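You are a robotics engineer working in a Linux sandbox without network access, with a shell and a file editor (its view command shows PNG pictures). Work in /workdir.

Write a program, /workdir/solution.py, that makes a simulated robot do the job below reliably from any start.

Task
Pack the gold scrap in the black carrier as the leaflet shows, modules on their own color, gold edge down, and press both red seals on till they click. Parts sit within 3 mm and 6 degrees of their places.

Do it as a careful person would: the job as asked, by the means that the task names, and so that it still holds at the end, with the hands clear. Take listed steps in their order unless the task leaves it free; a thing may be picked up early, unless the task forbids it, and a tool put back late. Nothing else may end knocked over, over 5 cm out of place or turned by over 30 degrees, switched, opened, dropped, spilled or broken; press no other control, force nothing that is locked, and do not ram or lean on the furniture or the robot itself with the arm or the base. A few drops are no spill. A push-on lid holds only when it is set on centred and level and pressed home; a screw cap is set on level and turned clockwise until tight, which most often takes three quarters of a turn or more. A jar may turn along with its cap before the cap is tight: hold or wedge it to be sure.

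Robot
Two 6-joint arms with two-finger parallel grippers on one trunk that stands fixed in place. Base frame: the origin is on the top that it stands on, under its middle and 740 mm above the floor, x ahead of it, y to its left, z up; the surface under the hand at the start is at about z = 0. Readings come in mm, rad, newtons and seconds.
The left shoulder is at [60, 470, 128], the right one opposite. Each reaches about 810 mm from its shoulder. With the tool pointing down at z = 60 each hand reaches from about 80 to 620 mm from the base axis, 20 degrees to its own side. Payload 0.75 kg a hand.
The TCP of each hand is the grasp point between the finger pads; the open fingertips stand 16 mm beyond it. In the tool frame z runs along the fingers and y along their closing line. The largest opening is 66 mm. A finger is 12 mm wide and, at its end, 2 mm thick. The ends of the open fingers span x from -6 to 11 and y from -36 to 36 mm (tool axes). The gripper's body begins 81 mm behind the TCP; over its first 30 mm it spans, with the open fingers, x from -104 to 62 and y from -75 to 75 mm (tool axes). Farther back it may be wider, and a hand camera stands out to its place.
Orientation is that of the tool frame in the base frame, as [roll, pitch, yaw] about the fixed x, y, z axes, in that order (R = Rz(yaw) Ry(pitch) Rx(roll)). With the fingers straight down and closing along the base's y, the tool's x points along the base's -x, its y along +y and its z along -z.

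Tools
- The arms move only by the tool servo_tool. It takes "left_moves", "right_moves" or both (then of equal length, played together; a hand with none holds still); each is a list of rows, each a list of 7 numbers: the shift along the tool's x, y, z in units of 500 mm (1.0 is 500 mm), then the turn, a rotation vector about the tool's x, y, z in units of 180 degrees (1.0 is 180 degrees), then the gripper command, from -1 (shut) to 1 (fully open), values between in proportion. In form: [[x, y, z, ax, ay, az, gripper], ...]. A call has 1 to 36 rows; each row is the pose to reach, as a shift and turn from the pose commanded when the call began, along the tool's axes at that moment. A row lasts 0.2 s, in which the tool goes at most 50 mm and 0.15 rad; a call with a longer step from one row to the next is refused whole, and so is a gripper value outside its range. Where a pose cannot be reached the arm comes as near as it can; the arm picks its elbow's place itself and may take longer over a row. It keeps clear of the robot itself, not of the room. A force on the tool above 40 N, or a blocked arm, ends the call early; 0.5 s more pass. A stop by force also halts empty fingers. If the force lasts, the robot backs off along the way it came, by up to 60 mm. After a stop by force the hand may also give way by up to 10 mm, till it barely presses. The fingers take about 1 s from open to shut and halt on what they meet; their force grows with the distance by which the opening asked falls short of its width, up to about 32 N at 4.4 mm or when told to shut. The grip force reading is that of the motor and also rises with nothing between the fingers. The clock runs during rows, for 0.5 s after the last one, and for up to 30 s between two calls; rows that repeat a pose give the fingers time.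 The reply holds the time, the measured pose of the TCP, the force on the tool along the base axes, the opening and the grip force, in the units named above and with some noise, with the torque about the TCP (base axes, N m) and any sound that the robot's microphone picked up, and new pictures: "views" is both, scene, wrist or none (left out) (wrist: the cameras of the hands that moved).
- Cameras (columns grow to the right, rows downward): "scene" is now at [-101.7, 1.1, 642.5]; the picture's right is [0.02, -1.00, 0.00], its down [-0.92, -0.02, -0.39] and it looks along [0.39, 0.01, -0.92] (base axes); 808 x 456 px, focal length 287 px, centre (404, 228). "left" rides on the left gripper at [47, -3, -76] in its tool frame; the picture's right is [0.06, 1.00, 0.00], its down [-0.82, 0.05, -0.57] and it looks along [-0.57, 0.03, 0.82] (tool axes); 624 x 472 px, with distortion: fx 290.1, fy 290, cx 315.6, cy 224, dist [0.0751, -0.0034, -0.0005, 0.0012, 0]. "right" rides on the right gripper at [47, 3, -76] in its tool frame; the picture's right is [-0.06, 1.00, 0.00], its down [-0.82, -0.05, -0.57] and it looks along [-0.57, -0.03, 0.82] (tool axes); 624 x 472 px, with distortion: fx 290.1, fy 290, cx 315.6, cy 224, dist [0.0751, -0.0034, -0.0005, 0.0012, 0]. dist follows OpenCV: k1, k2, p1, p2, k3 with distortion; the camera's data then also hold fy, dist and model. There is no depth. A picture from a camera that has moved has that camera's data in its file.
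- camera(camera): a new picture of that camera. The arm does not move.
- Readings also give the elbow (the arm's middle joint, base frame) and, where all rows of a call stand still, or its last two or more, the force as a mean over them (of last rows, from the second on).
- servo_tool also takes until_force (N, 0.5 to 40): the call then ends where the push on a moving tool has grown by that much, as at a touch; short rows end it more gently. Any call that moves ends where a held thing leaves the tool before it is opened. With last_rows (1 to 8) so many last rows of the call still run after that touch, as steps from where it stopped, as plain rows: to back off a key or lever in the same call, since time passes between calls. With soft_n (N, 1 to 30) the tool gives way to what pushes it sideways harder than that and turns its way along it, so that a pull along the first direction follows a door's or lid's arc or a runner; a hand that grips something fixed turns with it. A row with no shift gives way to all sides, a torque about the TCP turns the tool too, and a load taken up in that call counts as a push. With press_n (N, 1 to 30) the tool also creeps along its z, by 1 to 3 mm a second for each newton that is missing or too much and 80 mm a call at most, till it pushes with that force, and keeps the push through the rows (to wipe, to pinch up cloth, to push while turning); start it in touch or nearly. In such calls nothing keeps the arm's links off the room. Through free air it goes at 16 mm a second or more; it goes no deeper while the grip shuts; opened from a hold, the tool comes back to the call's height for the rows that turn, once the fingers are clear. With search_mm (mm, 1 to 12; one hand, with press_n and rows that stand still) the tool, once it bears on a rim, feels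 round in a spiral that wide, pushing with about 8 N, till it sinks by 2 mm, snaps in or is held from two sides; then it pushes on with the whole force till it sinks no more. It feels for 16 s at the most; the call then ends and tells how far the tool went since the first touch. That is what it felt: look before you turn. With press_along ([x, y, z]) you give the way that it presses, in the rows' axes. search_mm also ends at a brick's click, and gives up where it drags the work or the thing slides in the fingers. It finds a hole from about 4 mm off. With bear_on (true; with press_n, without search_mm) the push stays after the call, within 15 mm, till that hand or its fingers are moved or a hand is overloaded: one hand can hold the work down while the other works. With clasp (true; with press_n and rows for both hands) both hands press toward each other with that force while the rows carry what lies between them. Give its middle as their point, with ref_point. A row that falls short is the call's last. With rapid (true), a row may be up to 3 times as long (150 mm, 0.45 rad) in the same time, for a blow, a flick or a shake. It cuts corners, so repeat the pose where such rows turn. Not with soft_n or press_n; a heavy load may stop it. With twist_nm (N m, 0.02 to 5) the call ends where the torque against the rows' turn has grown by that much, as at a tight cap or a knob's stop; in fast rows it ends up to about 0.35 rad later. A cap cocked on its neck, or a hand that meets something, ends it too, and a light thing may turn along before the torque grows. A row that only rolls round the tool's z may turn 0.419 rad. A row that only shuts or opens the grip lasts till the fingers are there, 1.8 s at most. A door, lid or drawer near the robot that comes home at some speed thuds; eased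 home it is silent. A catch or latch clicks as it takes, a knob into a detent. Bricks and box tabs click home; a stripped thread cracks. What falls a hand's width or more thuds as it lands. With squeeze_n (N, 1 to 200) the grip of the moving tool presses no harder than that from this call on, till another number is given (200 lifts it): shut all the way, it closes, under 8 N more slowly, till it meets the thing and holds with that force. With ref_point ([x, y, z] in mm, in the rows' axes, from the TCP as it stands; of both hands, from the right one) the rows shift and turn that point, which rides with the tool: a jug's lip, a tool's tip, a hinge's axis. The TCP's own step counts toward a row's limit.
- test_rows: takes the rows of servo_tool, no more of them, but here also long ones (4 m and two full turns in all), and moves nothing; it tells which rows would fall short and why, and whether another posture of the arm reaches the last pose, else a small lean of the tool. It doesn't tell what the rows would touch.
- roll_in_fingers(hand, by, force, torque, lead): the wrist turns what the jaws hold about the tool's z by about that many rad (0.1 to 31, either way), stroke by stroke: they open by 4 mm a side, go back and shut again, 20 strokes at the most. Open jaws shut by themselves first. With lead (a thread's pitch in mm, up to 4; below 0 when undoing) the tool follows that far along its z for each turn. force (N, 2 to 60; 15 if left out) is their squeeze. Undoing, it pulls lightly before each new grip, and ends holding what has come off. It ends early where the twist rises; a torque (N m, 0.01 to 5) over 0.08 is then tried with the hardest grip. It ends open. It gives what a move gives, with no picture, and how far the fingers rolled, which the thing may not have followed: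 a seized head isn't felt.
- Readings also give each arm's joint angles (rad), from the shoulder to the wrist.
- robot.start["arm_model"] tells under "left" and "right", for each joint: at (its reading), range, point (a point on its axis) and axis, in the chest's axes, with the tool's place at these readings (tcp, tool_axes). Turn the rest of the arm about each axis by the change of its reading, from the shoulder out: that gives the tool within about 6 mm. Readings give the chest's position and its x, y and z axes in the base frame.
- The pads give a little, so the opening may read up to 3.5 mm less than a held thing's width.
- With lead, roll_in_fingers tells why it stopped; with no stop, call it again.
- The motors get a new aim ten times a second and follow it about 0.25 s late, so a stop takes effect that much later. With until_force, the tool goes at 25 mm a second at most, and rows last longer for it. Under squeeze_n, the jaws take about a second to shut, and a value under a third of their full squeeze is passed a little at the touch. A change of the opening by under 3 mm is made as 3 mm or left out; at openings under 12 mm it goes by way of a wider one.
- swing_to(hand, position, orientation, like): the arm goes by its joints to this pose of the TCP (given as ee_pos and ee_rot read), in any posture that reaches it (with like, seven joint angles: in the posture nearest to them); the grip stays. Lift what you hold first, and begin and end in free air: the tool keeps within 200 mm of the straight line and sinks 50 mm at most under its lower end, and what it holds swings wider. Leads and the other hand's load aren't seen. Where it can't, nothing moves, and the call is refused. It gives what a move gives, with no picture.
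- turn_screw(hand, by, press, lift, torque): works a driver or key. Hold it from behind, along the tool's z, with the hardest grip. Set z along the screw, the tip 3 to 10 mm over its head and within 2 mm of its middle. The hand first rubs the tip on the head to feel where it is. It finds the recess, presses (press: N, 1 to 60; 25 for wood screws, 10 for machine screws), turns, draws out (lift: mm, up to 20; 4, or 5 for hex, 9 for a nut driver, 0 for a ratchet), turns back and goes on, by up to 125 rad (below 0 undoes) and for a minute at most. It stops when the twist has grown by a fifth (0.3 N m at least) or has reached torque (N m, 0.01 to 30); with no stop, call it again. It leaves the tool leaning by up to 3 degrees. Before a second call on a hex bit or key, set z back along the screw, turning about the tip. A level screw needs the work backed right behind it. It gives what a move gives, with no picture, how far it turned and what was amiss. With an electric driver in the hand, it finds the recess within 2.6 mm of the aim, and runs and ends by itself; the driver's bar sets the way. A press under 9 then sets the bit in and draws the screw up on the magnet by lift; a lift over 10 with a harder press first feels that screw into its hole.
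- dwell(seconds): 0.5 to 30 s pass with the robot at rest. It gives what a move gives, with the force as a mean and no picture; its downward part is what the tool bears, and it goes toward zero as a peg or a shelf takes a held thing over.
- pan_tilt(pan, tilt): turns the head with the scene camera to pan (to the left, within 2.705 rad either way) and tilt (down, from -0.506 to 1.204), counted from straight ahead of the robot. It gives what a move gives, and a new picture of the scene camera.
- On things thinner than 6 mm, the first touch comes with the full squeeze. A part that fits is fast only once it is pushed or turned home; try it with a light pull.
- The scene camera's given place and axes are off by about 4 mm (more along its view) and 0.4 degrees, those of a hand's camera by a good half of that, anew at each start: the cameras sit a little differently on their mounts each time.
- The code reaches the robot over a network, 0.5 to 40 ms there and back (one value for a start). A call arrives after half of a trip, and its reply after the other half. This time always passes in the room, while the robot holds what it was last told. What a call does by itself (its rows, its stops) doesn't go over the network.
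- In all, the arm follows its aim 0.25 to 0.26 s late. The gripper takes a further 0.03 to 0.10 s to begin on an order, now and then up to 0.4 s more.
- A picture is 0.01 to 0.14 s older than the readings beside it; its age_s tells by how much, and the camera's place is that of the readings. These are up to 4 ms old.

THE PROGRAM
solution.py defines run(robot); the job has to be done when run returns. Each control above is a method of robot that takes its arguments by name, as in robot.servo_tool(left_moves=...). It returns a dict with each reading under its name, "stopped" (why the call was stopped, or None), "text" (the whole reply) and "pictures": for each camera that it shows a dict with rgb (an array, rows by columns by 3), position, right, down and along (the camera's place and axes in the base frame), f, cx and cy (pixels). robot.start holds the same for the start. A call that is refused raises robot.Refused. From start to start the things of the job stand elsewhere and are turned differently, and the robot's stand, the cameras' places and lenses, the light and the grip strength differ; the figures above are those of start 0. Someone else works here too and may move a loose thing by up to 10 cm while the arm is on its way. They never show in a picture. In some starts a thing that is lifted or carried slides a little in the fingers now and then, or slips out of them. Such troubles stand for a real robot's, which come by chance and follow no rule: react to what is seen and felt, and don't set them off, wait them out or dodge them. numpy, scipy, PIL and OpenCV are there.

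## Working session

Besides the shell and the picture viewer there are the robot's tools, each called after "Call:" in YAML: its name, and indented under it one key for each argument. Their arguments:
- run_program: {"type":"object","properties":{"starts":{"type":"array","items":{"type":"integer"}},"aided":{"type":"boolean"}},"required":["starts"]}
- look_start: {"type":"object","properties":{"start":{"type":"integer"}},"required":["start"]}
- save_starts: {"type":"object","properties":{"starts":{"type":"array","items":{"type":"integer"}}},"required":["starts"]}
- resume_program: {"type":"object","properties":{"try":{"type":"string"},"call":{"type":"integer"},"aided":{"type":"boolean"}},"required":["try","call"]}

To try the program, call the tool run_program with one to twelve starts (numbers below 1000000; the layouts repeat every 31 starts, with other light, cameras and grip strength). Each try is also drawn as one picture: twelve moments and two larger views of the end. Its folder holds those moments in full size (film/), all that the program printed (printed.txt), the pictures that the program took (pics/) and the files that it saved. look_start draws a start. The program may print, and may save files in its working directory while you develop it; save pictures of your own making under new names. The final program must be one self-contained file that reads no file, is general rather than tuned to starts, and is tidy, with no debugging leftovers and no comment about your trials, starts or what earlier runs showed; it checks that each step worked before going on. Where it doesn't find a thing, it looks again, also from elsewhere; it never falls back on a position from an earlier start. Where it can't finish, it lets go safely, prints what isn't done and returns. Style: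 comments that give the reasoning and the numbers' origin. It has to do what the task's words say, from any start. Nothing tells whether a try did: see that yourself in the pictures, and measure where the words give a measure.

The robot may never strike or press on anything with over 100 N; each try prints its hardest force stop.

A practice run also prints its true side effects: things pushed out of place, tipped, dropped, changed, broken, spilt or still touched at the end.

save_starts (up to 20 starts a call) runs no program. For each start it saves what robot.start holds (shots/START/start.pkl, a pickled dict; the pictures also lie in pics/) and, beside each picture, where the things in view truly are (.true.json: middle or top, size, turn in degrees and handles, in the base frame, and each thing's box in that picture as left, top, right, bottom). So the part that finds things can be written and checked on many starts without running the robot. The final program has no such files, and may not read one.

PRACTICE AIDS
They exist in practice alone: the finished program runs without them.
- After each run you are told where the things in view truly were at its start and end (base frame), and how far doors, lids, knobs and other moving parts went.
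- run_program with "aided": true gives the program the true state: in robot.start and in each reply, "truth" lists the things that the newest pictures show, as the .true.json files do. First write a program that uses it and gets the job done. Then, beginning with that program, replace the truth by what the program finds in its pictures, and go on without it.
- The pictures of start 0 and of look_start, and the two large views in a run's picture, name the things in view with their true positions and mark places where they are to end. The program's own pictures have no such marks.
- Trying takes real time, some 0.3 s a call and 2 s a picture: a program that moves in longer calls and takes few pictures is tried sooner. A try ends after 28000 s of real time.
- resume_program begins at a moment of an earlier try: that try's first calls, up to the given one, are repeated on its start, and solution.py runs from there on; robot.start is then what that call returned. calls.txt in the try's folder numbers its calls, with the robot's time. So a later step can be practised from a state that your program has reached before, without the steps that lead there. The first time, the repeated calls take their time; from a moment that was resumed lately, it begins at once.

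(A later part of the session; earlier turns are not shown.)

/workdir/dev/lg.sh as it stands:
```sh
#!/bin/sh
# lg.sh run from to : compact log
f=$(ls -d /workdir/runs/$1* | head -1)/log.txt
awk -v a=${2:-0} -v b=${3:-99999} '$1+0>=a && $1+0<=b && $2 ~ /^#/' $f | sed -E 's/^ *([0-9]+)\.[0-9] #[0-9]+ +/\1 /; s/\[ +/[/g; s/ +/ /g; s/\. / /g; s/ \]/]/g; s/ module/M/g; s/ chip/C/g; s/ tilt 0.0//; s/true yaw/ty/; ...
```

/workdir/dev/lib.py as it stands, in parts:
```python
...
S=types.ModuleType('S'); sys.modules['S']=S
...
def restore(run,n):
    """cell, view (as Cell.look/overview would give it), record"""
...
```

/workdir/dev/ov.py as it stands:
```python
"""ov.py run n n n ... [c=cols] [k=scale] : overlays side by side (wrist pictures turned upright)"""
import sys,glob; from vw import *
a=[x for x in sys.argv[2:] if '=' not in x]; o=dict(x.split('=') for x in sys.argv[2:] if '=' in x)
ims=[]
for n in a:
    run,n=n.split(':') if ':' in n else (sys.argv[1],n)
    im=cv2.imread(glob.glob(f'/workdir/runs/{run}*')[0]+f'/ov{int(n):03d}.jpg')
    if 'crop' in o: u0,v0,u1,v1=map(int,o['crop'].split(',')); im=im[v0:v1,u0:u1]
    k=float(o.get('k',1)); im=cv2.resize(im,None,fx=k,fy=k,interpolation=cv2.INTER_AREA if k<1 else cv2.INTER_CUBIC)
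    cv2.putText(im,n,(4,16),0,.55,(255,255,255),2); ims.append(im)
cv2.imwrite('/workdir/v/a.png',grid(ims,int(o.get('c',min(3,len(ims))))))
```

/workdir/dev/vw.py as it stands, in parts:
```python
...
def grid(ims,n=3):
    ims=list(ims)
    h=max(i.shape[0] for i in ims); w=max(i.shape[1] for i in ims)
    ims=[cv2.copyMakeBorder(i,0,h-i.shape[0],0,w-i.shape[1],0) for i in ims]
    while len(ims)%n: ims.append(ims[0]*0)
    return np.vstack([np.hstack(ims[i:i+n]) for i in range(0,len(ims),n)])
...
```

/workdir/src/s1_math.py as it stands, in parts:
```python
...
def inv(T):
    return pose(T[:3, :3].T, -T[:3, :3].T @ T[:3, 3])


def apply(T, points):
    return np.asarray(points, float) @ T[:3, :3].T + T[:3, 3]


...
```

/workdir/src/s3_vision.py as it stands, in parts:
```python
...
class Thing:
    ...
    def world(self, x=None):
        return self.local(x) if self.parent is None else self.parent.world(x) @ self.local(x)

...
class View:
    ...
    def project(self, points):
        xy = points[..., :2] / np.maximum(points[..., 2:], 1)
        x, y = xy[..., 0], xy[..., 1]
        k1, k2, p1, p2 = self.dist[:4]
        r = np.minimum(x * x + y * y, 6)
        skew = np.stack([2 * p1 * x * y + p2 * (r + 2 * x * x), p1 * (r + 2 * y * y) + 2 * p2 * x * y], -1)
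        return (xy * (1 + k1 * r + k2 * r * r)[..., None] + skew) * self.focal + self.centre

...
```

```bash
cd /workdir && grep -E "PACK|TROUBLE|END" runs/013_start13/log.txt | cut -c1-110; dev/lg.sh 013_start13 0 95
```

```text
  38.6 #20 PACK green module2 [-100.    0.    8.] yaw 90.0 tilt 0.0
  83.7 #60 PACK green module1 [-80.   0.   8.] yaw 90.0 tilt 0.0
 134.4 #106 TROUBLE the green module does not go down into its place
 136.0 #107 PACK green module1 [-80.   0.   8.] yaw 90.0 tilt 0.0
 161.7 #143 TROUBLE the green module does not go down into its place
 163.3 #144 PACK green module1 [-80.   0.   8.] yaw 90.0 tilt 0.0
 184.3 #169 PACK green module0 [-60.   0.   8.] yaw 90.0 tilt 0.0
 229.6 #214 TROUBLE the green module does not go down into its place
 229.6 #214 PACK green module0 [-60.   0.   8.] yaw 90.0 tilt 0.0
 259.4 #256 TROUBLE the green module does not go down into its place
 261.0 #257 PACK green module0 [-60.   0.   8.] yaw 90.0 tilt 0.0
 291.0 #300 PACK blue module2 [-40.   0.   8.] yaw 90.0 tilt 0.0
 339.8 #346 TROUBLE the blue module does not go down into its place
 341.4 #347 PACK blue module2 [-40.   0.   8.] yaw 90.0 tilt 0.0
 365.5 #383 TROUBLE the blue module does not go down into its place
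 367.1 #384 PACK blue module2 [-40.   0.   8.] yaw 90.0 tilt 0.0
 391.5 #420 TROUBLE the blue module does not go down into its place
 397.9 #425 PACK blue module1 [-20.   0.   8.] yaw 90.0 tilt 0.0
 438.1 #469 TROUBLE the blue module does not go down into its place
 439.6 #470 PACK blue module1 [-20.   0.   8.] yaw 90.0 tilt 0.0
 464.9 #506 TROUBLE the blue module does not go down into its place
 466.4 #507 PACK blue module1 [-20.   0.   8.] yaw 90.0 tilt 0.0
 492.2 #543 TROUBLE the blue module does not go down into its place
 498.6 #548 PACK blue module0 [0. 0. 8.] yaw 90.0 tilt 0.0
 498.6 #548 TROUBLE no hand can bring the blue module to its place
 498.6 #548 PACK blue module0 [0. 0. 8.] yaw 90.0 tilt 0.0
 498.6 #548 TROUBLE no hand can bring the blue module to its place
 498.6 #548 PACK blue module0 [0. 0. 8.] yaw 90.0 tilt 0.0
 498.6 #548 TROUBLE no hand can bring the blue module to its place
 498.6 #548 PACK large chip1 [ 48.  -38.   13.4] yaw 0.0 tilt 0.0
 568.3 #607 PACK large chip0 [48.  38.  13.4] yaw 0.0 tilt 0.0
 624.4 #656 TROUBLE the large chip does not go down into its place
 625.9 #657 PACK large chip0 [48.  38.  13.4] yaw 0.0 tilt 0.0
 663.9 #687 PACK small chip0 [ 99.  -38.   13.4] yaw 0.0 tilt 0.0
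 716.9 #725 PACK small chip1 [99.  38.  13.4] yaw 0.0 tilt 0.0
 765.2 #760 PACK bar0 [-50.   0.  38.] yaw 0.0 tilt 0.0
 849.2 #828 TROUBLE the bar does not go down into its place
 849.2 #828 PACK bar0 [-50.   0.  38.] yaw 0.0 tilt 0.0
 893.1 #871 TROUBLE the bar does not go down into its place
 893.1 #871 PACK bar0 [-50.   0.  38.] yaw 0.0 tilt 0.0
 940.2 #916 PACK lid0 [0. 0. 8.] yaw 0.0 tilt 0.0
 940.2 #916 TROUBLE no hand can bring the lid to its place
 940.2 #916 PACK lid0 [0. 0. 8.] yaw 0.0 tilt 0.0
 940.2 #916 TROUBLE no hand can bring the lid to its place
 940.2 #916 PACK lid0 [0. 0. 8.] yaw 0.0 tilt 0.0
 940.2 #916 TROUBLE no hand can bring the lid to its place
 940.2 #916 PACK seal0 [-152.    0.   12.] yaw 0.0 tilt 0.0
1016.8 #948 TROUBLE the left arm was stopped: stopped in row 1 (left hand): the force on the tool passed its l
1018.4 #949 PACK seal0 [-152.    0.   12.] yaw 0.0 tilt 0.0
1042.1 #973 PACK seal1 [152.   0.  12.] yaw 0.0 tilt 0.0
1110.0 #1011 TROUBLE the right arm was stopped: stopped in row 1 (right hand): the force on the tool passed it
1111.5 #1012 PACK seal1 [152.   0.  12.] yaw 0.0 tilt 0.0
1113.5 #1016 TROUBLE the carrier is not where it was
1113.5 #1016 PACK seal1 [152.   0.  12.] yaw 0.0 tilt 0.0
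1168.1 #1048 TROUBLE no hand camera can get a view of the place
1168.1 #1048 TROUBLE no hand camera can get a view of the place
1168.1 #1048 TROUBLE no hand camera can get a view of the place
1170.4 #1050 TROUBLE no hand camera can get a view of the place
1183.2 #1058 TROUBLE the carrier is nowhere to be seen
1202.3 #1068 END real 1557 cpu 228 [('left', array([-21.,  12.,  -9.,  40., -22.,  11.]), array([-0.27, -1.23,
4 look 1 scene
4 ok carrier0 645/645e34.9s0.9 645/645e34.9s0.9 [211.3 -62.3 0] yaw -88.9 ERR [0.3 -2.3 0] ty -89.0 tilt 0
4 ok leaflet0 92/92e3.0s1.8 92/92e3.0s1.8 [503.3 -82.7 0] yaw 0.0 
4 ok rack0 21/197e1.9s11.5 185/308e16.4s1.0 186/308e16.5s1.0 186/308e16.5s1.0 [283.4 -371.5 -0] yaw -0.7 
4 ok lid0 104/104e8.0s0.1 104/104e8.0s0.1 [310.7 278.3 0] yaw 0.6 ERR [-1.3 -1.7 0] ty 1.0 tilt 0
4 ok bar0 127/138e7.0s0.2 127/138e7.0s0.2 [392.5 -129.4 -0] yaw 51.9 ERR [-1.5 -2.4 -0.2] ty 52.0 tilt 0
4 ok seal0 36/36e4.0s0.2 36/36e4.0s0.2 [329.5 0.8 -0] yaw 0.0 ERR [-1.5 -2.2 -0.7] ty -110.0 tilt 0
4 ok seal1 31/32e3.9s0.4 31/32e3.9s0.4 [576.9 -326.5 -0] yaw 0.2 ERR [-2.1 -0.5 -0.7] ty -114.0 tilt 0
4 ok largeC0 102/108e6.9s4.0 102/108e6.9s3.4 102/108e6.9s3.6 96/108e6.6s0.3 [428.5 -415 16] yaw -4.7 ERR [-2.5 -2 -0] ty -95.0 tilt 0
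4 ok largeC1 97/108e6.7s3.7 96/108e6.7s3.2 97/108e6.7s3.4 96/108e6.7s0.1 [427.5 -271.9 16] yaw 0.2 ERR [-2.5 -1.9 -0] ty -90.0 tilt 0
4 calibrate left
12 look 2 left
12 ok carrier0 577/577e38.7s2.0 [210.2 -61.9 -0] yaw -88.9 ERR [-0.8 -1.9 -0] ty -89.0 tilt 0
15 look 3 left
15 ok carrier0 562/564e38.3s0.6 [210.2 -61.8 -0] yaw -89.0 ERR [-0.8 -1.8 -0] ty -89.0 tilt 0
15 calibrate right
15 park left
26 look 4 right
26 ok carrier0 593/594e38.6s2.1 [209.9 -61.4 -0] yaw -89.1 ERR [-1.1 -1.4 -0] ty -89.0 tilt 0
29 look 5 right
29 ok carrier0 578/578e39.6s0.8 [209.9 -61.3 -0] yaw -89.1 ERR [-1.1 -1.3 -0] ty -89.0 tilt 0
32 look 6 right
32 ok rack0 165/264e15.0s1.4 166/264e15.0s0.7 [283 -370.3 -0] yaw -0.8 
32 ok blueM? 30/47e1.1s0.2 [284.9 -435.5 8] yaw -0.9 ERR [-0.1 -0.5 -0] ty -90.0 tilt 0
32 ok greenM? 52/55e1.6s0.1 [281.8 -409.4 8] yaw -0.8 ERR [-3.2 -0.4 -0] ty -90.0 tilt 0
32 ok blueM? 40/55e1.3s0.1 [280.3 -383.4 8] yaw -0.8 ERR [-4.7 -0.4 -0] ty -90.0 tilt 0
32 ok greenM? 40/55e1.4s0.0 [280.7 -357.2 8] yaw -0.8 ERR [-4.3 -0.2 -0] ty -90.0 tilt 0
32 ok greenM? 24/52e0.9s0.2 [282.9 -331 8] yaw -0.6 ERR [-2.1 0 -0] ty -90.0 tilt 0
32 ok blueM? 27/33e1.5s0.3 [278.8 -304.8 8] yaw -0.6 ERR [-6.2 0.2 -0] ty -90.0 tilt 0
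32 hunt smallC? [427.49 -342.28 16]
35 look 7 right
35 ok smallC0 79/80e7.7s3.3 78/80e7.6s3.1 76/80e7.5s2.6 76/80e7.5s0.5 [424.8 -347.4 16] yaw -5.1 ERR [-1.2 -0.4 -0] ty -94.0 tilt 0
35 hunt smallC? [427.49 -342.28 16]
38 look 8 right
38 ok smallC1 50/80e3.7s5.0 58/80e4.3s7.4 56/80e4.0s5.6 48/80e5.0s0.8 [426.9 -483.8 16] yaw 1.6 ERR [-3.1 -1.8 -0] ty -89.0 tilt 0
38 PACK greenM2 [-100 0 8.] yaw 90.0
38 take right greenM2 G([-32 0 19.] z [0 0 -1.] x [-1 0 -0.])
43 look 9 right
43 ok greenM2 44/55e1.6s0.4 46/55e1.7s0.1 [282.9 -331.1 8] yaw -0.5 ERR [-2.1 -0.1 -0] ty -90.0 tilt 0
44 grip r 16 -> 15.8 F 0.1
47 approach r miss [2.43 2.02 4.38 9.63 -12.53 -0.13] lead [-1 -2 0 -1 -2 -0.] q2 2.40
50 approach r miss [0.45 -0.09 0.3 2.61 -1.66 0.07] lead [1 -1 -1 -2 -1 2.] q2 2.42
52 grip r 0 -> 2.9 F 32.9
53 insert right [-100 0 8.] yaw 90.0
57 post_watcher right [208.5 39.3 8] yaw 0.9
62 look 10 right
62 ok carrier0 261/265e22.6s2.0 [210.4 -60.8 -0] yaw -89.1 ERR [-0.6 -0.8 -0] ty -89.0 tilt 0
62 look 11 left
62 ok carrier0 489/498e31.6s1.8 [210.8 -60.6 0] yaw -89.1 ERR [-0.2 -0.6 0] ty -89.0 tilt 0
62 ok greenM2 69/137e2.5s1.4 72/137e2.6s0.5 [210.5 35.2 69] yaw 1.1 tilt 3.7 nudge [-0.79 -0.03 -1.88 0.02 0.13 -0] ERR [0.5 -0.6 -0] ty -89.0 tilt 4
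66 approach r miss [1.69 -1.09 -4.37 -10.33 3 -2.34] lead [5 -10 1 -2 -4 4.] q2 1.14
66 look 12 right
66 ok carrier0 183/186e18.1s2.7 [210.7 -60.5 0] yaw -89.2 ERR [-0.3 -0.5 0] ty -89.0 tilt 0
66 look 13 left
66 ok carrier0 299/334e22.6s3.4 [210.7 -60.5 0] yaw -89.2 ERR [-0.3 -0.5 0] ty -89.0 tilt 0
66 ok greenM2 59/128e1.9s1.6 68/129e2.3s0.4 [214 37.5 37.4] yaw 0.9 tilt 3.9 nudge [-0.95 -0.08 -1.92 0.03 0.11 0.01] ERR [1 -0.4 0.4] ty -89.0 tilt 4
69 approach r miss [-0.36 -0.32 -0.2 -2.17 -2.17 -1.82] lead [4 -10 1 -1 -5 1.] q2 1.15
69 look 14 right
69 ok carrier0 180/189e18.5s0.7 [210.6 -60.5 0] yaw -89.2 ERR [-0.4 -0.5 0] ty -89.0 tilt 0
69 look 15 left
69 ok carrier0 183/350e13.7s2.0 315/350e23.6s2.1 [211.6 -61.3 0.4] yaw -89.1 ERR [0.6 -1.3 0.4] ty -89.0 tilt 0
69 ok greenM2 49/127e1.6s2.1 66/128e2.2s0.5 [212.5 39.1 35.7] yaw 0.8 tilt 4.7 nudge [-1.6 -0.19 -3 0.06 -0.46 -0.06] ERR [1.3 0.1 1.7] ty -89.0 tilt 4
69 lower right [-100 0 8.] yaw 90.0 [-100 3.1 34.6] yaw 90.0 tilt 4.0 [0.2 0 0.98]
72 look 16 right
72 ok carrier0 130/133e16.7s0.9 [211.1 -60.9 0.4] yaw -89.2 ERR [0.1 -0.9 0.4] ty -89.0 tilt 0
72 look 17 left
72 ok carrier0 338/376e19.9s2.6 [211.8 -61.2 0.6] yaw -89.1 ERR [0.8 -1.2 0.6] ty -89.0 tilt 0
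72 ok greenM2 63/124e1.9s2.2 64/124e2.0s0.7 [210.6 38.5 13.7] yaw 1.1 tilt 4.1 nudge [-1.17 -0.14 -2.82 0.25 -0.48 -0.09] ERR [1.5 -1.5 1.7] ty -89.0 tilt 4
72 misfit [0.5 -0.3 5.2] z [9.9 9.9 0.5 0.5] F [0.7, -0.9, 8.0] w 2.9 aim-q [-1.9 -0.1 -1.6]
73 look 18 right
73 ok carrier0 128/133e16.2s0.4 [211.9 -61.2 0.6] yaw -89.1 ERR [0.8 -1.2 0.6] ty -89.0 tilt 0
73 look 19 left
73 ok carrier0 347/382e19.8s1.6 [211.9 -61.3 0.7] yaw -89.0 ERR [0.9 -1.3 0.7] ty -89.0 tilt 0
73 ok greenM2 68/123e2.1s1.3 68/124e2.0s0.7 [210.6 38.8 13.5] yaw 1.0 tilt 3.8 nudge [-1.01 -0.13 -2.67 0.39 -0.26 -0.08] ERR [1.6 -1.1 1.5] ty -89.0 tilt 4
73 misfit [0.4 0.1 4.9] z [9.3 9.3 0.5 0.5] F [1.5, -1.2, 9.6] w 2.9 aim-q [-3.4 0.5 -4.8]
75 look 20 right
75 ok carrier0 131/133e16.8s0.7 [212 -61.1 0.7] yaw -88.9 ERR [1 -1 0.7] ty -89.0 tilt 0
75 look 21 left
75 ok carrier0 345/386e19.4s1.7 [212 -61.3 0.7] yaw -89.0 ERR [1 -1.2 0.7] ty -89.0 tilt 0
75 ok greenM2 59/122e1.8s2.2 67/122e2.1s0.6 [210.8 39 12.8] yaw 1.0 tilt 3.3 nudge [-0.83 -0.1 -2.3 0.47 0.29 -0.08] ERR [2 -0.9 1.7] ty -89.0 tilt 3
75 misfit [0.5 0.3 4.1] z [7.9 7.9 0.3 0.3] F [2.7, -1.6, 10.4] w 2.9 aim-q [-4.3 0.1 -5.4]
76 look 22 right
76 ok carrier0 128/133e16.6s0.5 [211.9 -61.2 0.7] yaw -89.1 ERR [0.9 -1.2 0.7] ty -89.0 tilt 0
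76 look 23 left
76 ok carrier0 347/387e19.4s1.6 [212.1 -61.3 0.8] yaw -89.1 tilt 0.1 ERR [1.1 -1.3 0.8] ty -89.0 tilt 0
76 ok greenM2 61/122e1.9s1.4 66/122e2.1s0.4 [210.8 39.1 12.5] yaw 0.9 tilt 3.0 nudge [-0.65 -0.08 -2.22 0.51 0.62 -0.08] ERR [2 -0.9 1.4] ty -89.0 tilt 2
76 misfit [0.4 0.4 3.7] z [7.2 7.2 0.3 0.3] F [1.0, -0.1, 9.5] w 2.9 aim-q [-5.1 -0.3 -5.7]
77 look 24 right
77 ok carrier0 125/130e16.1s0.5 [211.9 -61.3 0.8] yaw -89.1 tilt 0.1 ERR [0.9 -1.3 0.8] ty -89.0 tilt 0
77 look 25 left
77 ok carrier0 333/392e19.0s1.6 336/393e19.2s1.7 [212.2 -61.4 0.8] yaw -89.0 tilt 0.1 ERR [1.2 -1.4 0.8] ty -89.0 tilt 0
77 ok greenM2 34/122e1.2s0.9 63/121e1.9s1.0 [210.4 39.1 9.9] yaw 0.8 tilt 0.3 nudge [0.51 -0.07 -0.77 0.73 3.84 -0.02] ERR [1.4 -0.8 1.9] ty -89.0 tilt 0
77 misfit [0 0.5 1.1] z [1 1 1.2 1.2] F [2.8, 1.1, 10.2] w 2.9 aim-q [-6.3 -0.9 -4.7]
77 release right
80 grip r 16 -> 15.8 F 0.0
83 grip r 66 -> 66.0 F 0.1
83 look 26 right
83 ok carrier0 307/324e23.0s0.8 [211.6 -61 0.8] yaw -89.0 tilt 0.1 ERR [0.6 -1 0.8] ty -89.0 tilt 0
83 look 27 left
83 ok carrier0 374/413e21.5s2.4 [212.8 -61.8 0.9] yaw -89.0 tilt 0.1 ERR [1.8 -1.8 0.9] ty -89.0 tilt 0
83 ok greenM2 88/119e2.7s1.8 [210.9 37.7 9.5] yaw 0.5 tilt 4.1 ERR [2 -1.3 1.5] ty -89.0 tilt 0
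83 misfit [-0.1 -0.5 0.7] z [0.4 0.3 1.1 1.2] 
83 PACK greenM1 [-80 0 8.] yaw 90.0
83 take right greenM1 G([32 0 19.] z [0 0 -1.] x [1 0 -0.])
91 look 28 right
91 ok greenM1 36/55e1.3s0.9 34/55e1.2s0.2 [280.7 -357.1 8] yaw -0.7 ERR [-4.3 -0.1 -0] ty -90.0 tilt 0
93 grip r 16 -> 15.6 F 0.0
```

View /workdir/runs/013_start13/film.png

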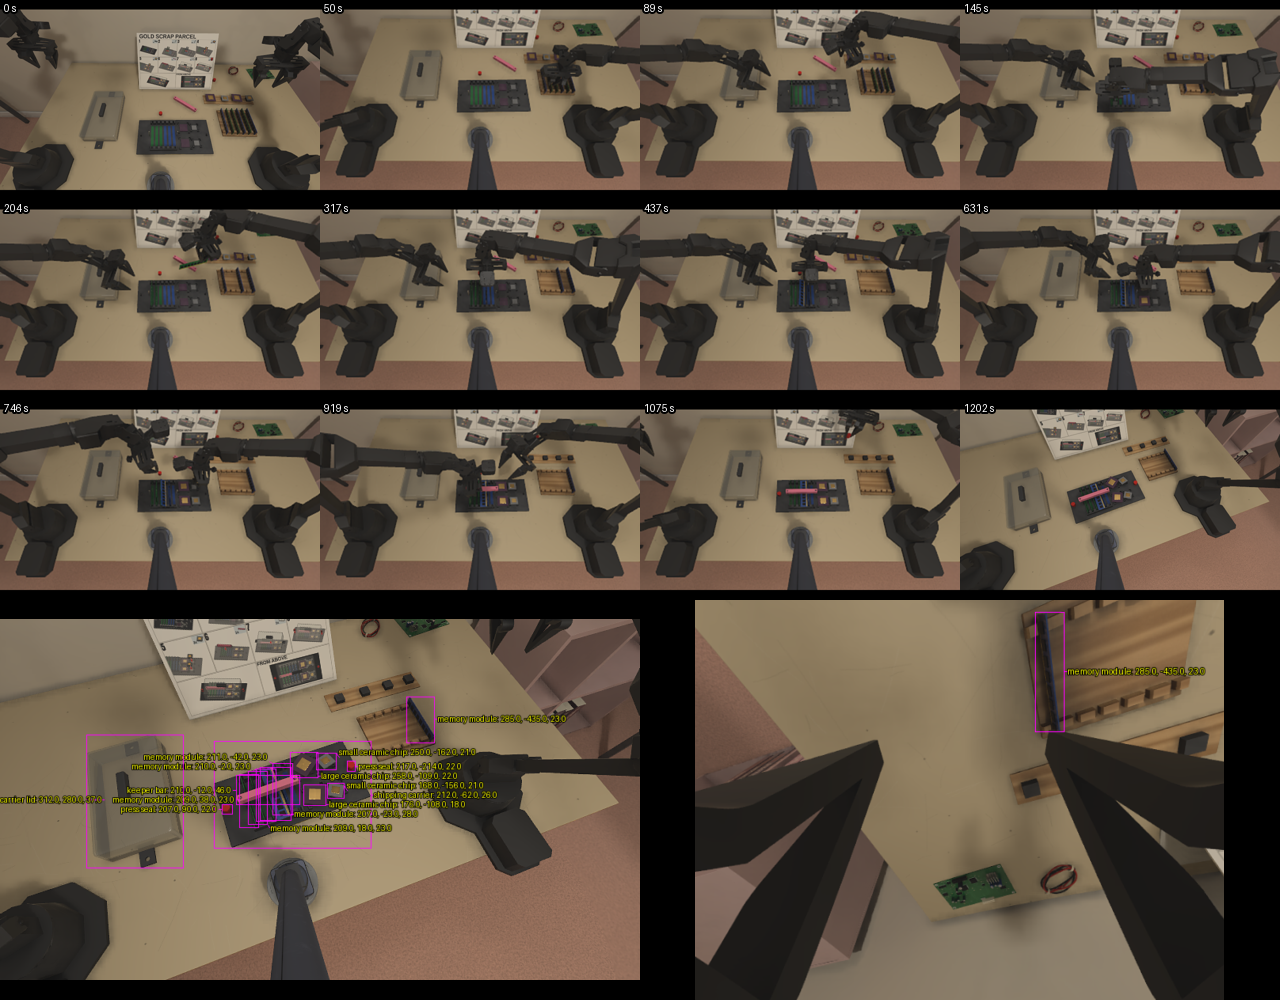

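```bash
cd /workdir/dev && python3 ov.py 013_start13 11 15 17 25 c=2 && ../dev/lg.sh 013_start13 96 137 | grep -v "look"
```

```text
98 approach r miss [-0.21 -0.07 0.22 0.38 0.29 -1.66] lead [-4 -1 -2 0 1 -2.] q2 2.30
100 grip r 0 -> 2.9 F 32.8
102 insert right [-80 0 8.] yaw -90.0
109 post_watcher right [211.6 18.2 8.8] yaw -179.0 tilt 0.1
110 ok carrier0 261/267e23.3s1.4 [212.9 -61.9 0.9] yaw -89.0 tilt 0.1 ERR [1.9 -1.8 0.9] ty -89.0 tilt 0
110 ok carrier0 343/367e21.8s5.6 [213.1 -61.8 0.9] yaw -89.1 tilt 0.1 ERR [2 -1.8 0.9] ty -89.0 tilt 0
110 ok greenM1 74/139e2.3s2.4 69/139e2.2s1.1 [214.6 12 70.3] yaw -178.7 tilt 3.7 nudge [2.74 0.12 -1.89 0.06 0.16 0.07] ERR [2.7 -1.6 0.3] ty 91.0 tilt 3
113 approach r miss [4.01 -2.06 -3.64 -11.14 4.39 -6.98] lead [5 -10 0 -2 -5 2.] q2 1.26
113 ok carrier0 192/194e16.1s1.5 [213 -61.8 0.9] yaw -89.1 tilt 0.1 ERR [2 -1.7 0.9] ty -89.0 tilt 0
113 ok carrier0 109/171e9.5s1.7 133/171e10.9s1.0 [213 -61.8 0.9] yaw -89.1 tilt 0.1 ERR [2 -1.7 0.9] ty -89.0 tilt 0
113 ok greenM1 77/131e2.4s1.8 80/131e2.4s0.4 [219.3 15.7 38.6] yaw -179.2 tilt 3.9 nudge [3.1 0.13 -2.17 0.13 0.13 0.09] ERR [2.3 -1.1 0.6] ty 91.0 tilt 3
117 approach r miss [-0.05 -0.26 -0.44 -0.9 0.75 1.15] lead [5 -10 0 -2 -4 3.] q2 1.28
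117 ok carrier0 179/189e16.6s1.1 [213.1 -61.8 0.9] yaw -89.1 tilt 0.1 ERR [2 -1.7 0.9] ty -89.0 tilt 0
117 ok carrier0 125/184e11.4s1.2 149/188e14.0s1.7 [213.1 -61.8 0.9] yaw -89.1 tilt 0.1 ERR [2.1 -1.7 0.9] ty -89.0 tilt 0
117 ok greenM1 72/130e2.1s0.7 71/130e2.1s0.7 [214.6 18.3 35.3] yaw -179.0 tilt 4.0 nudge [3.16 0.12 -2.19 0.18 0.15 0.12] ERR [2.6 -0.7 1.2] ty 91.0 tilt 3
117 lower right [-80 0 8.] yaw -90.0 [-80 3.1 34.6] yaw -90.0 tilt 4.0 [0.2 0 0.98]
120 ok carrier0 122/135e15.1s0.4 [213 -61.9 0.9] yaw -89.1 tilt 0.1 ERR [2 -1.8 0.9] ty -89.0 tilt 0
120 ok carrier0 229/295e13.3s1.5 232/296e14.5s1.6 [213.1 -61.5 0.9] yaw -89.2 tilt 0.1 ERR [2 -1.5 0.9] ty -89.0 tilt 0
120 ok greenM1 31/77e1.4s1.2 8/58e0.3s2.9 [212 18.8 12.7] yaw -179.3 tilt 4.2 nudge [3.17 0.13 -2.03 0.26 0.05 0.13] ERR [1.9 -1.2 0.7] ty 91.0 tilt 4
120 misfit [0 0.1 4] z [-0.9 -0.9 8.8 8.8] F [1.4, 1.0, 7.0] w 2.9 aim-q [-1.5 0 -0.7]
121 ok carrier0 121/132e14.8s0.8 [213.2 -61.2 0.9] yaw -89.3 tilt 0.1 ERR [2.2 -1.2 0.9] ty -89.0 tilt 0
121 ok carrier0 217/302e12.7s2.7 235/302e14.2s1.3 [212.9 -60.5 0.9] yaw -89.2 tilt 0.1 ERR [1.9 -0.4 0.9] ty -89.0 tilt 0
121 FAIL greenM1 18/69e1.0s2.6 9/80e0.3s1.6 [212.5 20 12] yaw -179.3 tilt 4.4 nudge [3.09 0.12 -2.09 0.23 0.09 0.12] ERR [2.3 -0.1 1] ty 91.0 tilt 2
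121 misfit [0.7 0.4 3.2] z [-1.8 -1.8 8.3 8.3] F [2.3, 0.6, 10.5] w 2.9 aim-q [-2.4 -1.2 -2.4]
123 ok carrier0 118/130e14.9s0.4 [213 -60.6 0.9] yaw -89.1 tilt 0.1 ERR [2 -0.5 0.9] ty -89.0 tilt 0
123 ok carrier0 241/318e14.6s2.7 239/316e14.5s1.3 [212.8 -59.7 0.9] yaw -89.1 tilt 0.1 ERR [1.7 0.4 0.9] ty -89.0 tilt 0
123 FAIL greenM1 13/71e0.5s1.1 9/50e0.4s2.0 [212.9 20.7 10.5] yaw -179.2 tilt 4.5 nudge [3.05 0.11 -2.12 0.21 0.13 0.12] ERR [2.7 0.6 2.4] ty 91.0 tilt 0
123 misfit [1.4 0.4 1.7] z [-3.5 -3.5 6.8 6.8] F [2.3, 1.5, 10.0] w 2.9 aim-q [-3.6 -2.3 -4.1]
125 ok carrier0 119/131e15.0s0.4 [212.6 -59.8 0.9] yaw -89.2 tilt 0.1 ERR [1.6 0.2 0.9] ty -89.0 tilt 0
125 ok carrier0 237/316e14.7s2.6 240/314e14.9s1.5 [212.9 -59 0.9] yaw -89.2 tilt 0.1 ERR [1.9 1 0.9] ty -89.0 tilt 0
125 FAIL greenM1 14/74e0.4s1.5 10/51e0.4s2.0 [213.2 21.4 10.6] yaw -179.5 tilt 4.6 nudge [3.05 0.13 -2.15 0.21 0.14 0.13] ERR [3 1.2 2.5] ty 91.0 tilt 1
125 misfit [1.4 0.4 1.8] z [-3.5 -3.5 7 7.1] F [2.4, 2.7, 10.3] w 2.9 aim-q [-5.4 -3.6 -6]
126 ok carrier0 118/131e14.9s0.7 [213.1 -59.3 0.9] yaw -89.2 tilt 0.1 ERR [2.1 0.7 0.9] ty -89.0 tilt 0
126 ok carrier0 241/314e14.8s2.2 250/314e15.2s1.5 [212.7 -58.6 0.9] yaw -89.1 tilt 0.1 ERR [1.7 1.5 0.9] ty -89.0 tilt 0
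126 FAIL greenM1 14/74e0.5s1.3 15/85e0.4s0.9 [212.9 21.4 10.6] yaw -179.7 tilt 4.7 nudge [3.03 0.14 -2.16 0.22 0.16 0.13] ERR [2.7 2.1 2.5] ty 91.0 tilt 1
126 misfit [1.4 0 1.8] z [-3.4 -3.5 7.1 7.1] F [4.1, 5.0, 9.9] w 2.9 aim-q [-7.7 -4.4 -6.2]
128 ok carrier0 118/131e14.8s0.3 [212.6 -58.7 0.9] yaw -89.2 tilt 0.1 ERR [1.6 1.3 0.9] ty -89.0 tilt 0
128 ok carrier0 244/314e15.0s1.7 243/313e14.9s1.5 [212.6 -58.3 0.9] yaw -89.1 tilt 0.1 ERR [1.6 1.8 0.9] ty -89.0 tilt 0
128 FAIL greenM1 15/74e0.5s1.4 9/71e0.3s1.2 [212.7 21.5 10.6] yaw -179.8 tilt 4.8 nudge [3.01 0.17 -2.16 0.23 0.18 0.14] ERR [2.5 2.2 2.6] ty 91.0 tilt 2
128 misfit [1.3 -0.2 1.8] z [-3.5 -3.5 7.1 7.2] F [4.3, 5.5, 8.0] w 2.9 aim-q [-9.2 -4.7 -6.1]
130 ok carrier0 116/129e14.9s0.3 [212.8 -58.5 0.9] yaw -89.1 tilt 0.1 ERR [1.7 1.5 0.9] ty -89.0 tilt 0
130 ok carrier0 245/313e15.1s1.7 244/313e15.0s1.4 [212.6 -58.1 0.9] yaw -89.1 tilt 0.1 ERR [1.6 2 0.9] ty -89.0 tilt 0
130 FAIL greenM1 15/74e0.5s1.1 8/51e0.4s3.4 [212.4 21.7 10.7] yaw -179.8 tilt 4.9 nudge [3.01 0.19 -2.17 0.24 0.2 0.14] ERR [2.1 2.3 2.6] ty 91.0 tilt 2
130 misfit [1.1 -0.3 1.9] z [-3.5 -3.5 7.3 7.3] F [5.1, 7.5, 8.6] w 2.9 aim-q [-10.8 -4.5 -6.1]
131 ok carrier0 117/129e14.7s0.5 [212.3 -58.2 0.9] yaw -89.2 tilt 0.1 ERR [1.3 1.8 0.9] ty -89.0 tilt 0
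131 ok carrier0 244/313e14.9s1.5 249/313e15.1s1.6 [212.5 -57.9 0.9] yaw -89.1 tilt 0.1 ERR [1.5 2.1 0.9] ty -89.0 tilt 0
131 FAIL greenM1 14/78e0.4s3.0 9/45e0.4s2.6 [212.1 21.9 10.7] yaw -179.9 tilt 4.9 nudge [3 0.22 -2.18 0.25 0.21 0.15] ERR [2.9 2.5 2.7] ty 91.0 tilt 2
131 misfit [0.8 -0.2 1.9] z [-3.5 -3.5 7.3 7.4] F [6.1, 7.3, 7.8] w 2.9 aim-q [-11.8 -4.4 -6.2]
134 TROUBLE the greenM does not go down into its place
134 regroup
136 PACK greenM1 [-80 0 8.] yaw 90.0
136 insert right [-80 0 8.] yaw -90.0
```

View /workdir/v/a.png

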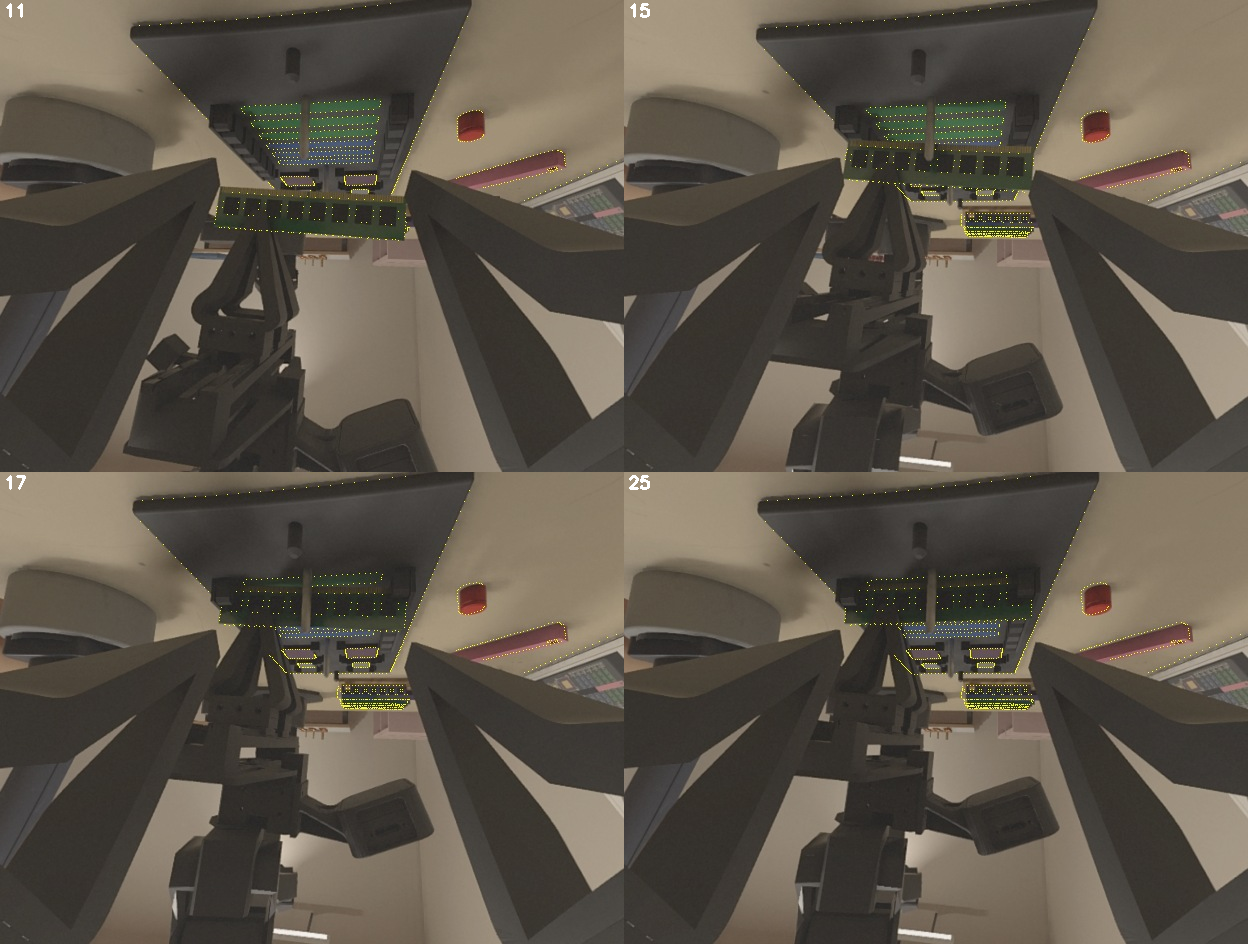

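```bash
cd /workdir/dev && cat vw.py; grep -E "look .* left" ../runs/013_start13/log.txt | awk '{printf "%s:%s ", $1,$4}' | cut -c1-1500
cat > z1.py <<'E'
"""z1.py run kind n n n: zoom on the last held/packed thing of the kind, raw and overlay"""
from lib import *
a=[x for x in sys.argv[2:] if '=' not in x]; o=dict(x.split('=') for x in sys.argv[2:] if '=' in x)
ims=[]
for n in a:
    c,v,d=restore(sys.argv[1],int(n))
    t=[x.held for x in c.arms if x.held]
    if 'pt' in o: P=S.apply(c.carrier.world(),np.array(eval(o['pt']),float))
    else: P=S.apply(t[0].world(),t[0].shape.boxes[0,:3]) if t else S.apply(c.carrier.world(),[-60,0,20])
    u=v.project(S.apply(S.inv(v.world()),P)); w,h=int(o.get('w',120)),int(o.get('h',45)); k=float(o.get('k',2.5))
    im=np.ascontiguousarray(v.rgb[:,:,::-1]).astype('uint8') if 'ov' not in o else cv2.imread(glob.glob(f'/workdir/runs/{sys.argv[1]}*')[0]+f'/ov{int(n):03d}.jpg')
    im=cv2.getRectSubPix(im,(2*w,2*h),(round(u[0])+.5,round(u[1])+.5))
    if 'ov' not in o: im=np.clip(255*(im/np.percentile(im,97))**0.7,0,255).astype('uint8')
    im=cv2.resize(im,None,fx=k,fy=k,interpolation=cv2.INTER_CUBIC)[::-1,::-1].copy()
    cv2.putText(im,n,(4,16),0,.55,(255,255,255),2); ims.append(im)
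cv2.imwrite('/workdir/v/a.png',grid(ims,int(o.get('c',2))))
E
python3 z1.py 013_start13 11 15 17 25 27 34 36 38
```

```text
import cv2,numpy as np,pickle
def gam(im,g=0.65): return (255*(im/255.)**g).astype('uint8')
def bgr(pic,g=0.65): return gam(np.ascontiguousarray(pic['rgb'][:,:,::-1]),g)
def grid(ims,n=3):
    ims=list(ims)
    h=max(i.shape[0] for i in ims); w=max(i.shape[1] for i in ims)
    ims=[cv2.copyMakeBorder(i,0,h-i.shape[0],0,w-i.shape[1],0) for i in ims]
    while len(ims)%n: ims.append(ims[0]*0)
    return np.vstack([np.hstack(ims[i:i+n]) for i in range(0,len(ims),n)])
def ticks(im,u0,v0,k,step=20):
    im=im.copy()
    for u in range(int(np.ceil(u0/step))*step,int(u0+im.shape[1]/k),step):
        x=int((u-u0+.5)*k); cv2.line(im,(x,0),(x,6),(0,255,255)); cv2.putText(im,str(u),(x-10,17),0,0.35,(0,255,255))
    for v in range(int(np.ceil(v0/step))*step,int(v0+im.shape[0]/k),step):
        y=int((v-v0+.5)*k); cv2.line(im,(0,y),(6,y),(0,255,255)); cv2.putText(im,str(v),(8,y+4),0,0.35,(0,255,255))
    return im
def zoom(im,u0,v0,u1,v1,k,step=20): return ticks(cv2.resize(im[v0:v1,u0:u1],None,fx=k,fy=k,interpolation=cv2.INTER_CUBIC),u0,v0,k,step)
def load(run): return {l['name']:l for l in pickle.load(open(f'/workdir/runs/{run}/log.pkl','rb'))}
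def plot(series,w=600,h=260,title='',xlim=None,ylim=None,lines=True):
    im=np.full((h,w,3),255,np.uint8); A=np.vstack([np.c_[s[0],s[1]] for s in series])
    xl=xlim or (A[:,0].min(),A[:,0].max()+1e-9); yl=ylim or (A[:,1].min(),A[:,1].max()+1e-9)
    f=lambda x,y:(int(35+(x-xl[0])/(xl[1]-xl[0])*(w-45)),int(h-18-(y-yl[0])/(yl[1]-yl[0])*(h-36)))
    def tk(l):
        s=10**np.floor(np.log10((l[1]-l[0])/4)); s*=1 if (l[1]-l[0])/s<9 else 2 if (l[1]-l[0])/s<18 else 5
        return np.arange(np.ceil(l[0]/s)*s,l[1]+1e-9,s)
    for x in tk(xl): cv2.line(im,f(x,yl[0]),f(x,yl[1]),(225,)*3); cv2.putText(im,f'{x:.4g}',(f(x,0)[0]-8,h-4),0,.35,(0,0,0))
    for y in tk(yl): cv2.line(im,f(xl[0],y),f(xl[1],y),(225,)*3 if abs(y)>1e-9 else (120,)*3); cv2.putText(im,f'{y:.3g}',(2,f(0,y)[1]+4),0,.35,(0,0,0))
    for s,c in zip(series,[(255,0,0),(0,0,255),(0,150,0),(0,150,200),(200,0,200),(0,0,0)]*5):
        P=[f(x,y) for x,y in zip(s[0],s[1])]
        for p in P: cv2.circle(im,p,2,c,-1)
        if lines:
            for a,b in zip(P,P[1:]): cv2.line(im,a,b,c)
    cv2.putText(im,title,(40,12),0,.45,(0,100,0)); return im
12.5:2 15.6:3 62.9:11 66.1:13 69.4:15 72.3:17 73.8:19 75.1:21 76.4:23 77.7:25 83.7:27 110.5:30 113.7:32 117.2:34 120.1:36 121.8:38 123.6:40 125.4:42 126.9:44 128.4:46 130.0:48 131.5:50 138.1:52 141.5:54 145.0:56 148.0:58 149.7:60 151.2:62 152.8:64 154.3:66 155.8:68 157.3:70 158.8:72 165.2:74 168.4:76 171.8:78 174.6:80 176.3:82 177.9:84 184.3:86 207.6:89 210.7:91 214.1:93 216.9:95 218.5:97 219.9:99 221.3:101 222.7:103 224.1:105 225.5:107 226.9:109 231.6:111 234.6:113 238.0:115 241.3:117 244.6:119 247.3:121 248.8:123 250.2:125 251.5:127 252.8:129 254.1:131 255.4:133 256.7:135 262.9:137 266.0:139 269.3:141 272.6:143 275.4:145 276.9:147 278.3:149 279.6:151 281.1:153 282.5:155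 283.8:157 285.2:159 291.0:161 317.5:164 320.6:166 324.0:168 326.8:170 328.5:172 330.0:174 331.3:176 332.7:178 334.2:180 335.7:182 337.1:184 343.3:186 346.4:188 349.8:190 352.6:192 354.3:194 355.7:196 357.2:198 358.6:200 360.1:202 361.4:204 362.8:206 369.1:208 372.1:210 375.4:212 378.2:214 379.9:216 381.4:218 382.8:220 384.3:222 385.8:224 387.2:226 388.7:228 415.3:231 418.5:233 422.0:235 424.8:237 426.5:239 428.0:241 429.4:243 430.9:245 432.3:247 433.8:249 435.2:251 441.6:253 445.0:255 448.5:257 451.4:259 453.0:261 454.5:263 456.1:265 457.6:267 459.0:269 460.5:271 462.0:273 468.8:275 472.1:277 475.6:279 478.5:281 480.3:283 481.8:285 483.3:287 484.8:289 486.3:291 487.9:293 489.4:295 527.2:299 530.7:301 534.4:303 538.0:305 547.2:307 550.8:309 552.8:311 554.5:313 556.2:315 557.8:317 559.4:319 561.0:321 562.6:323
```

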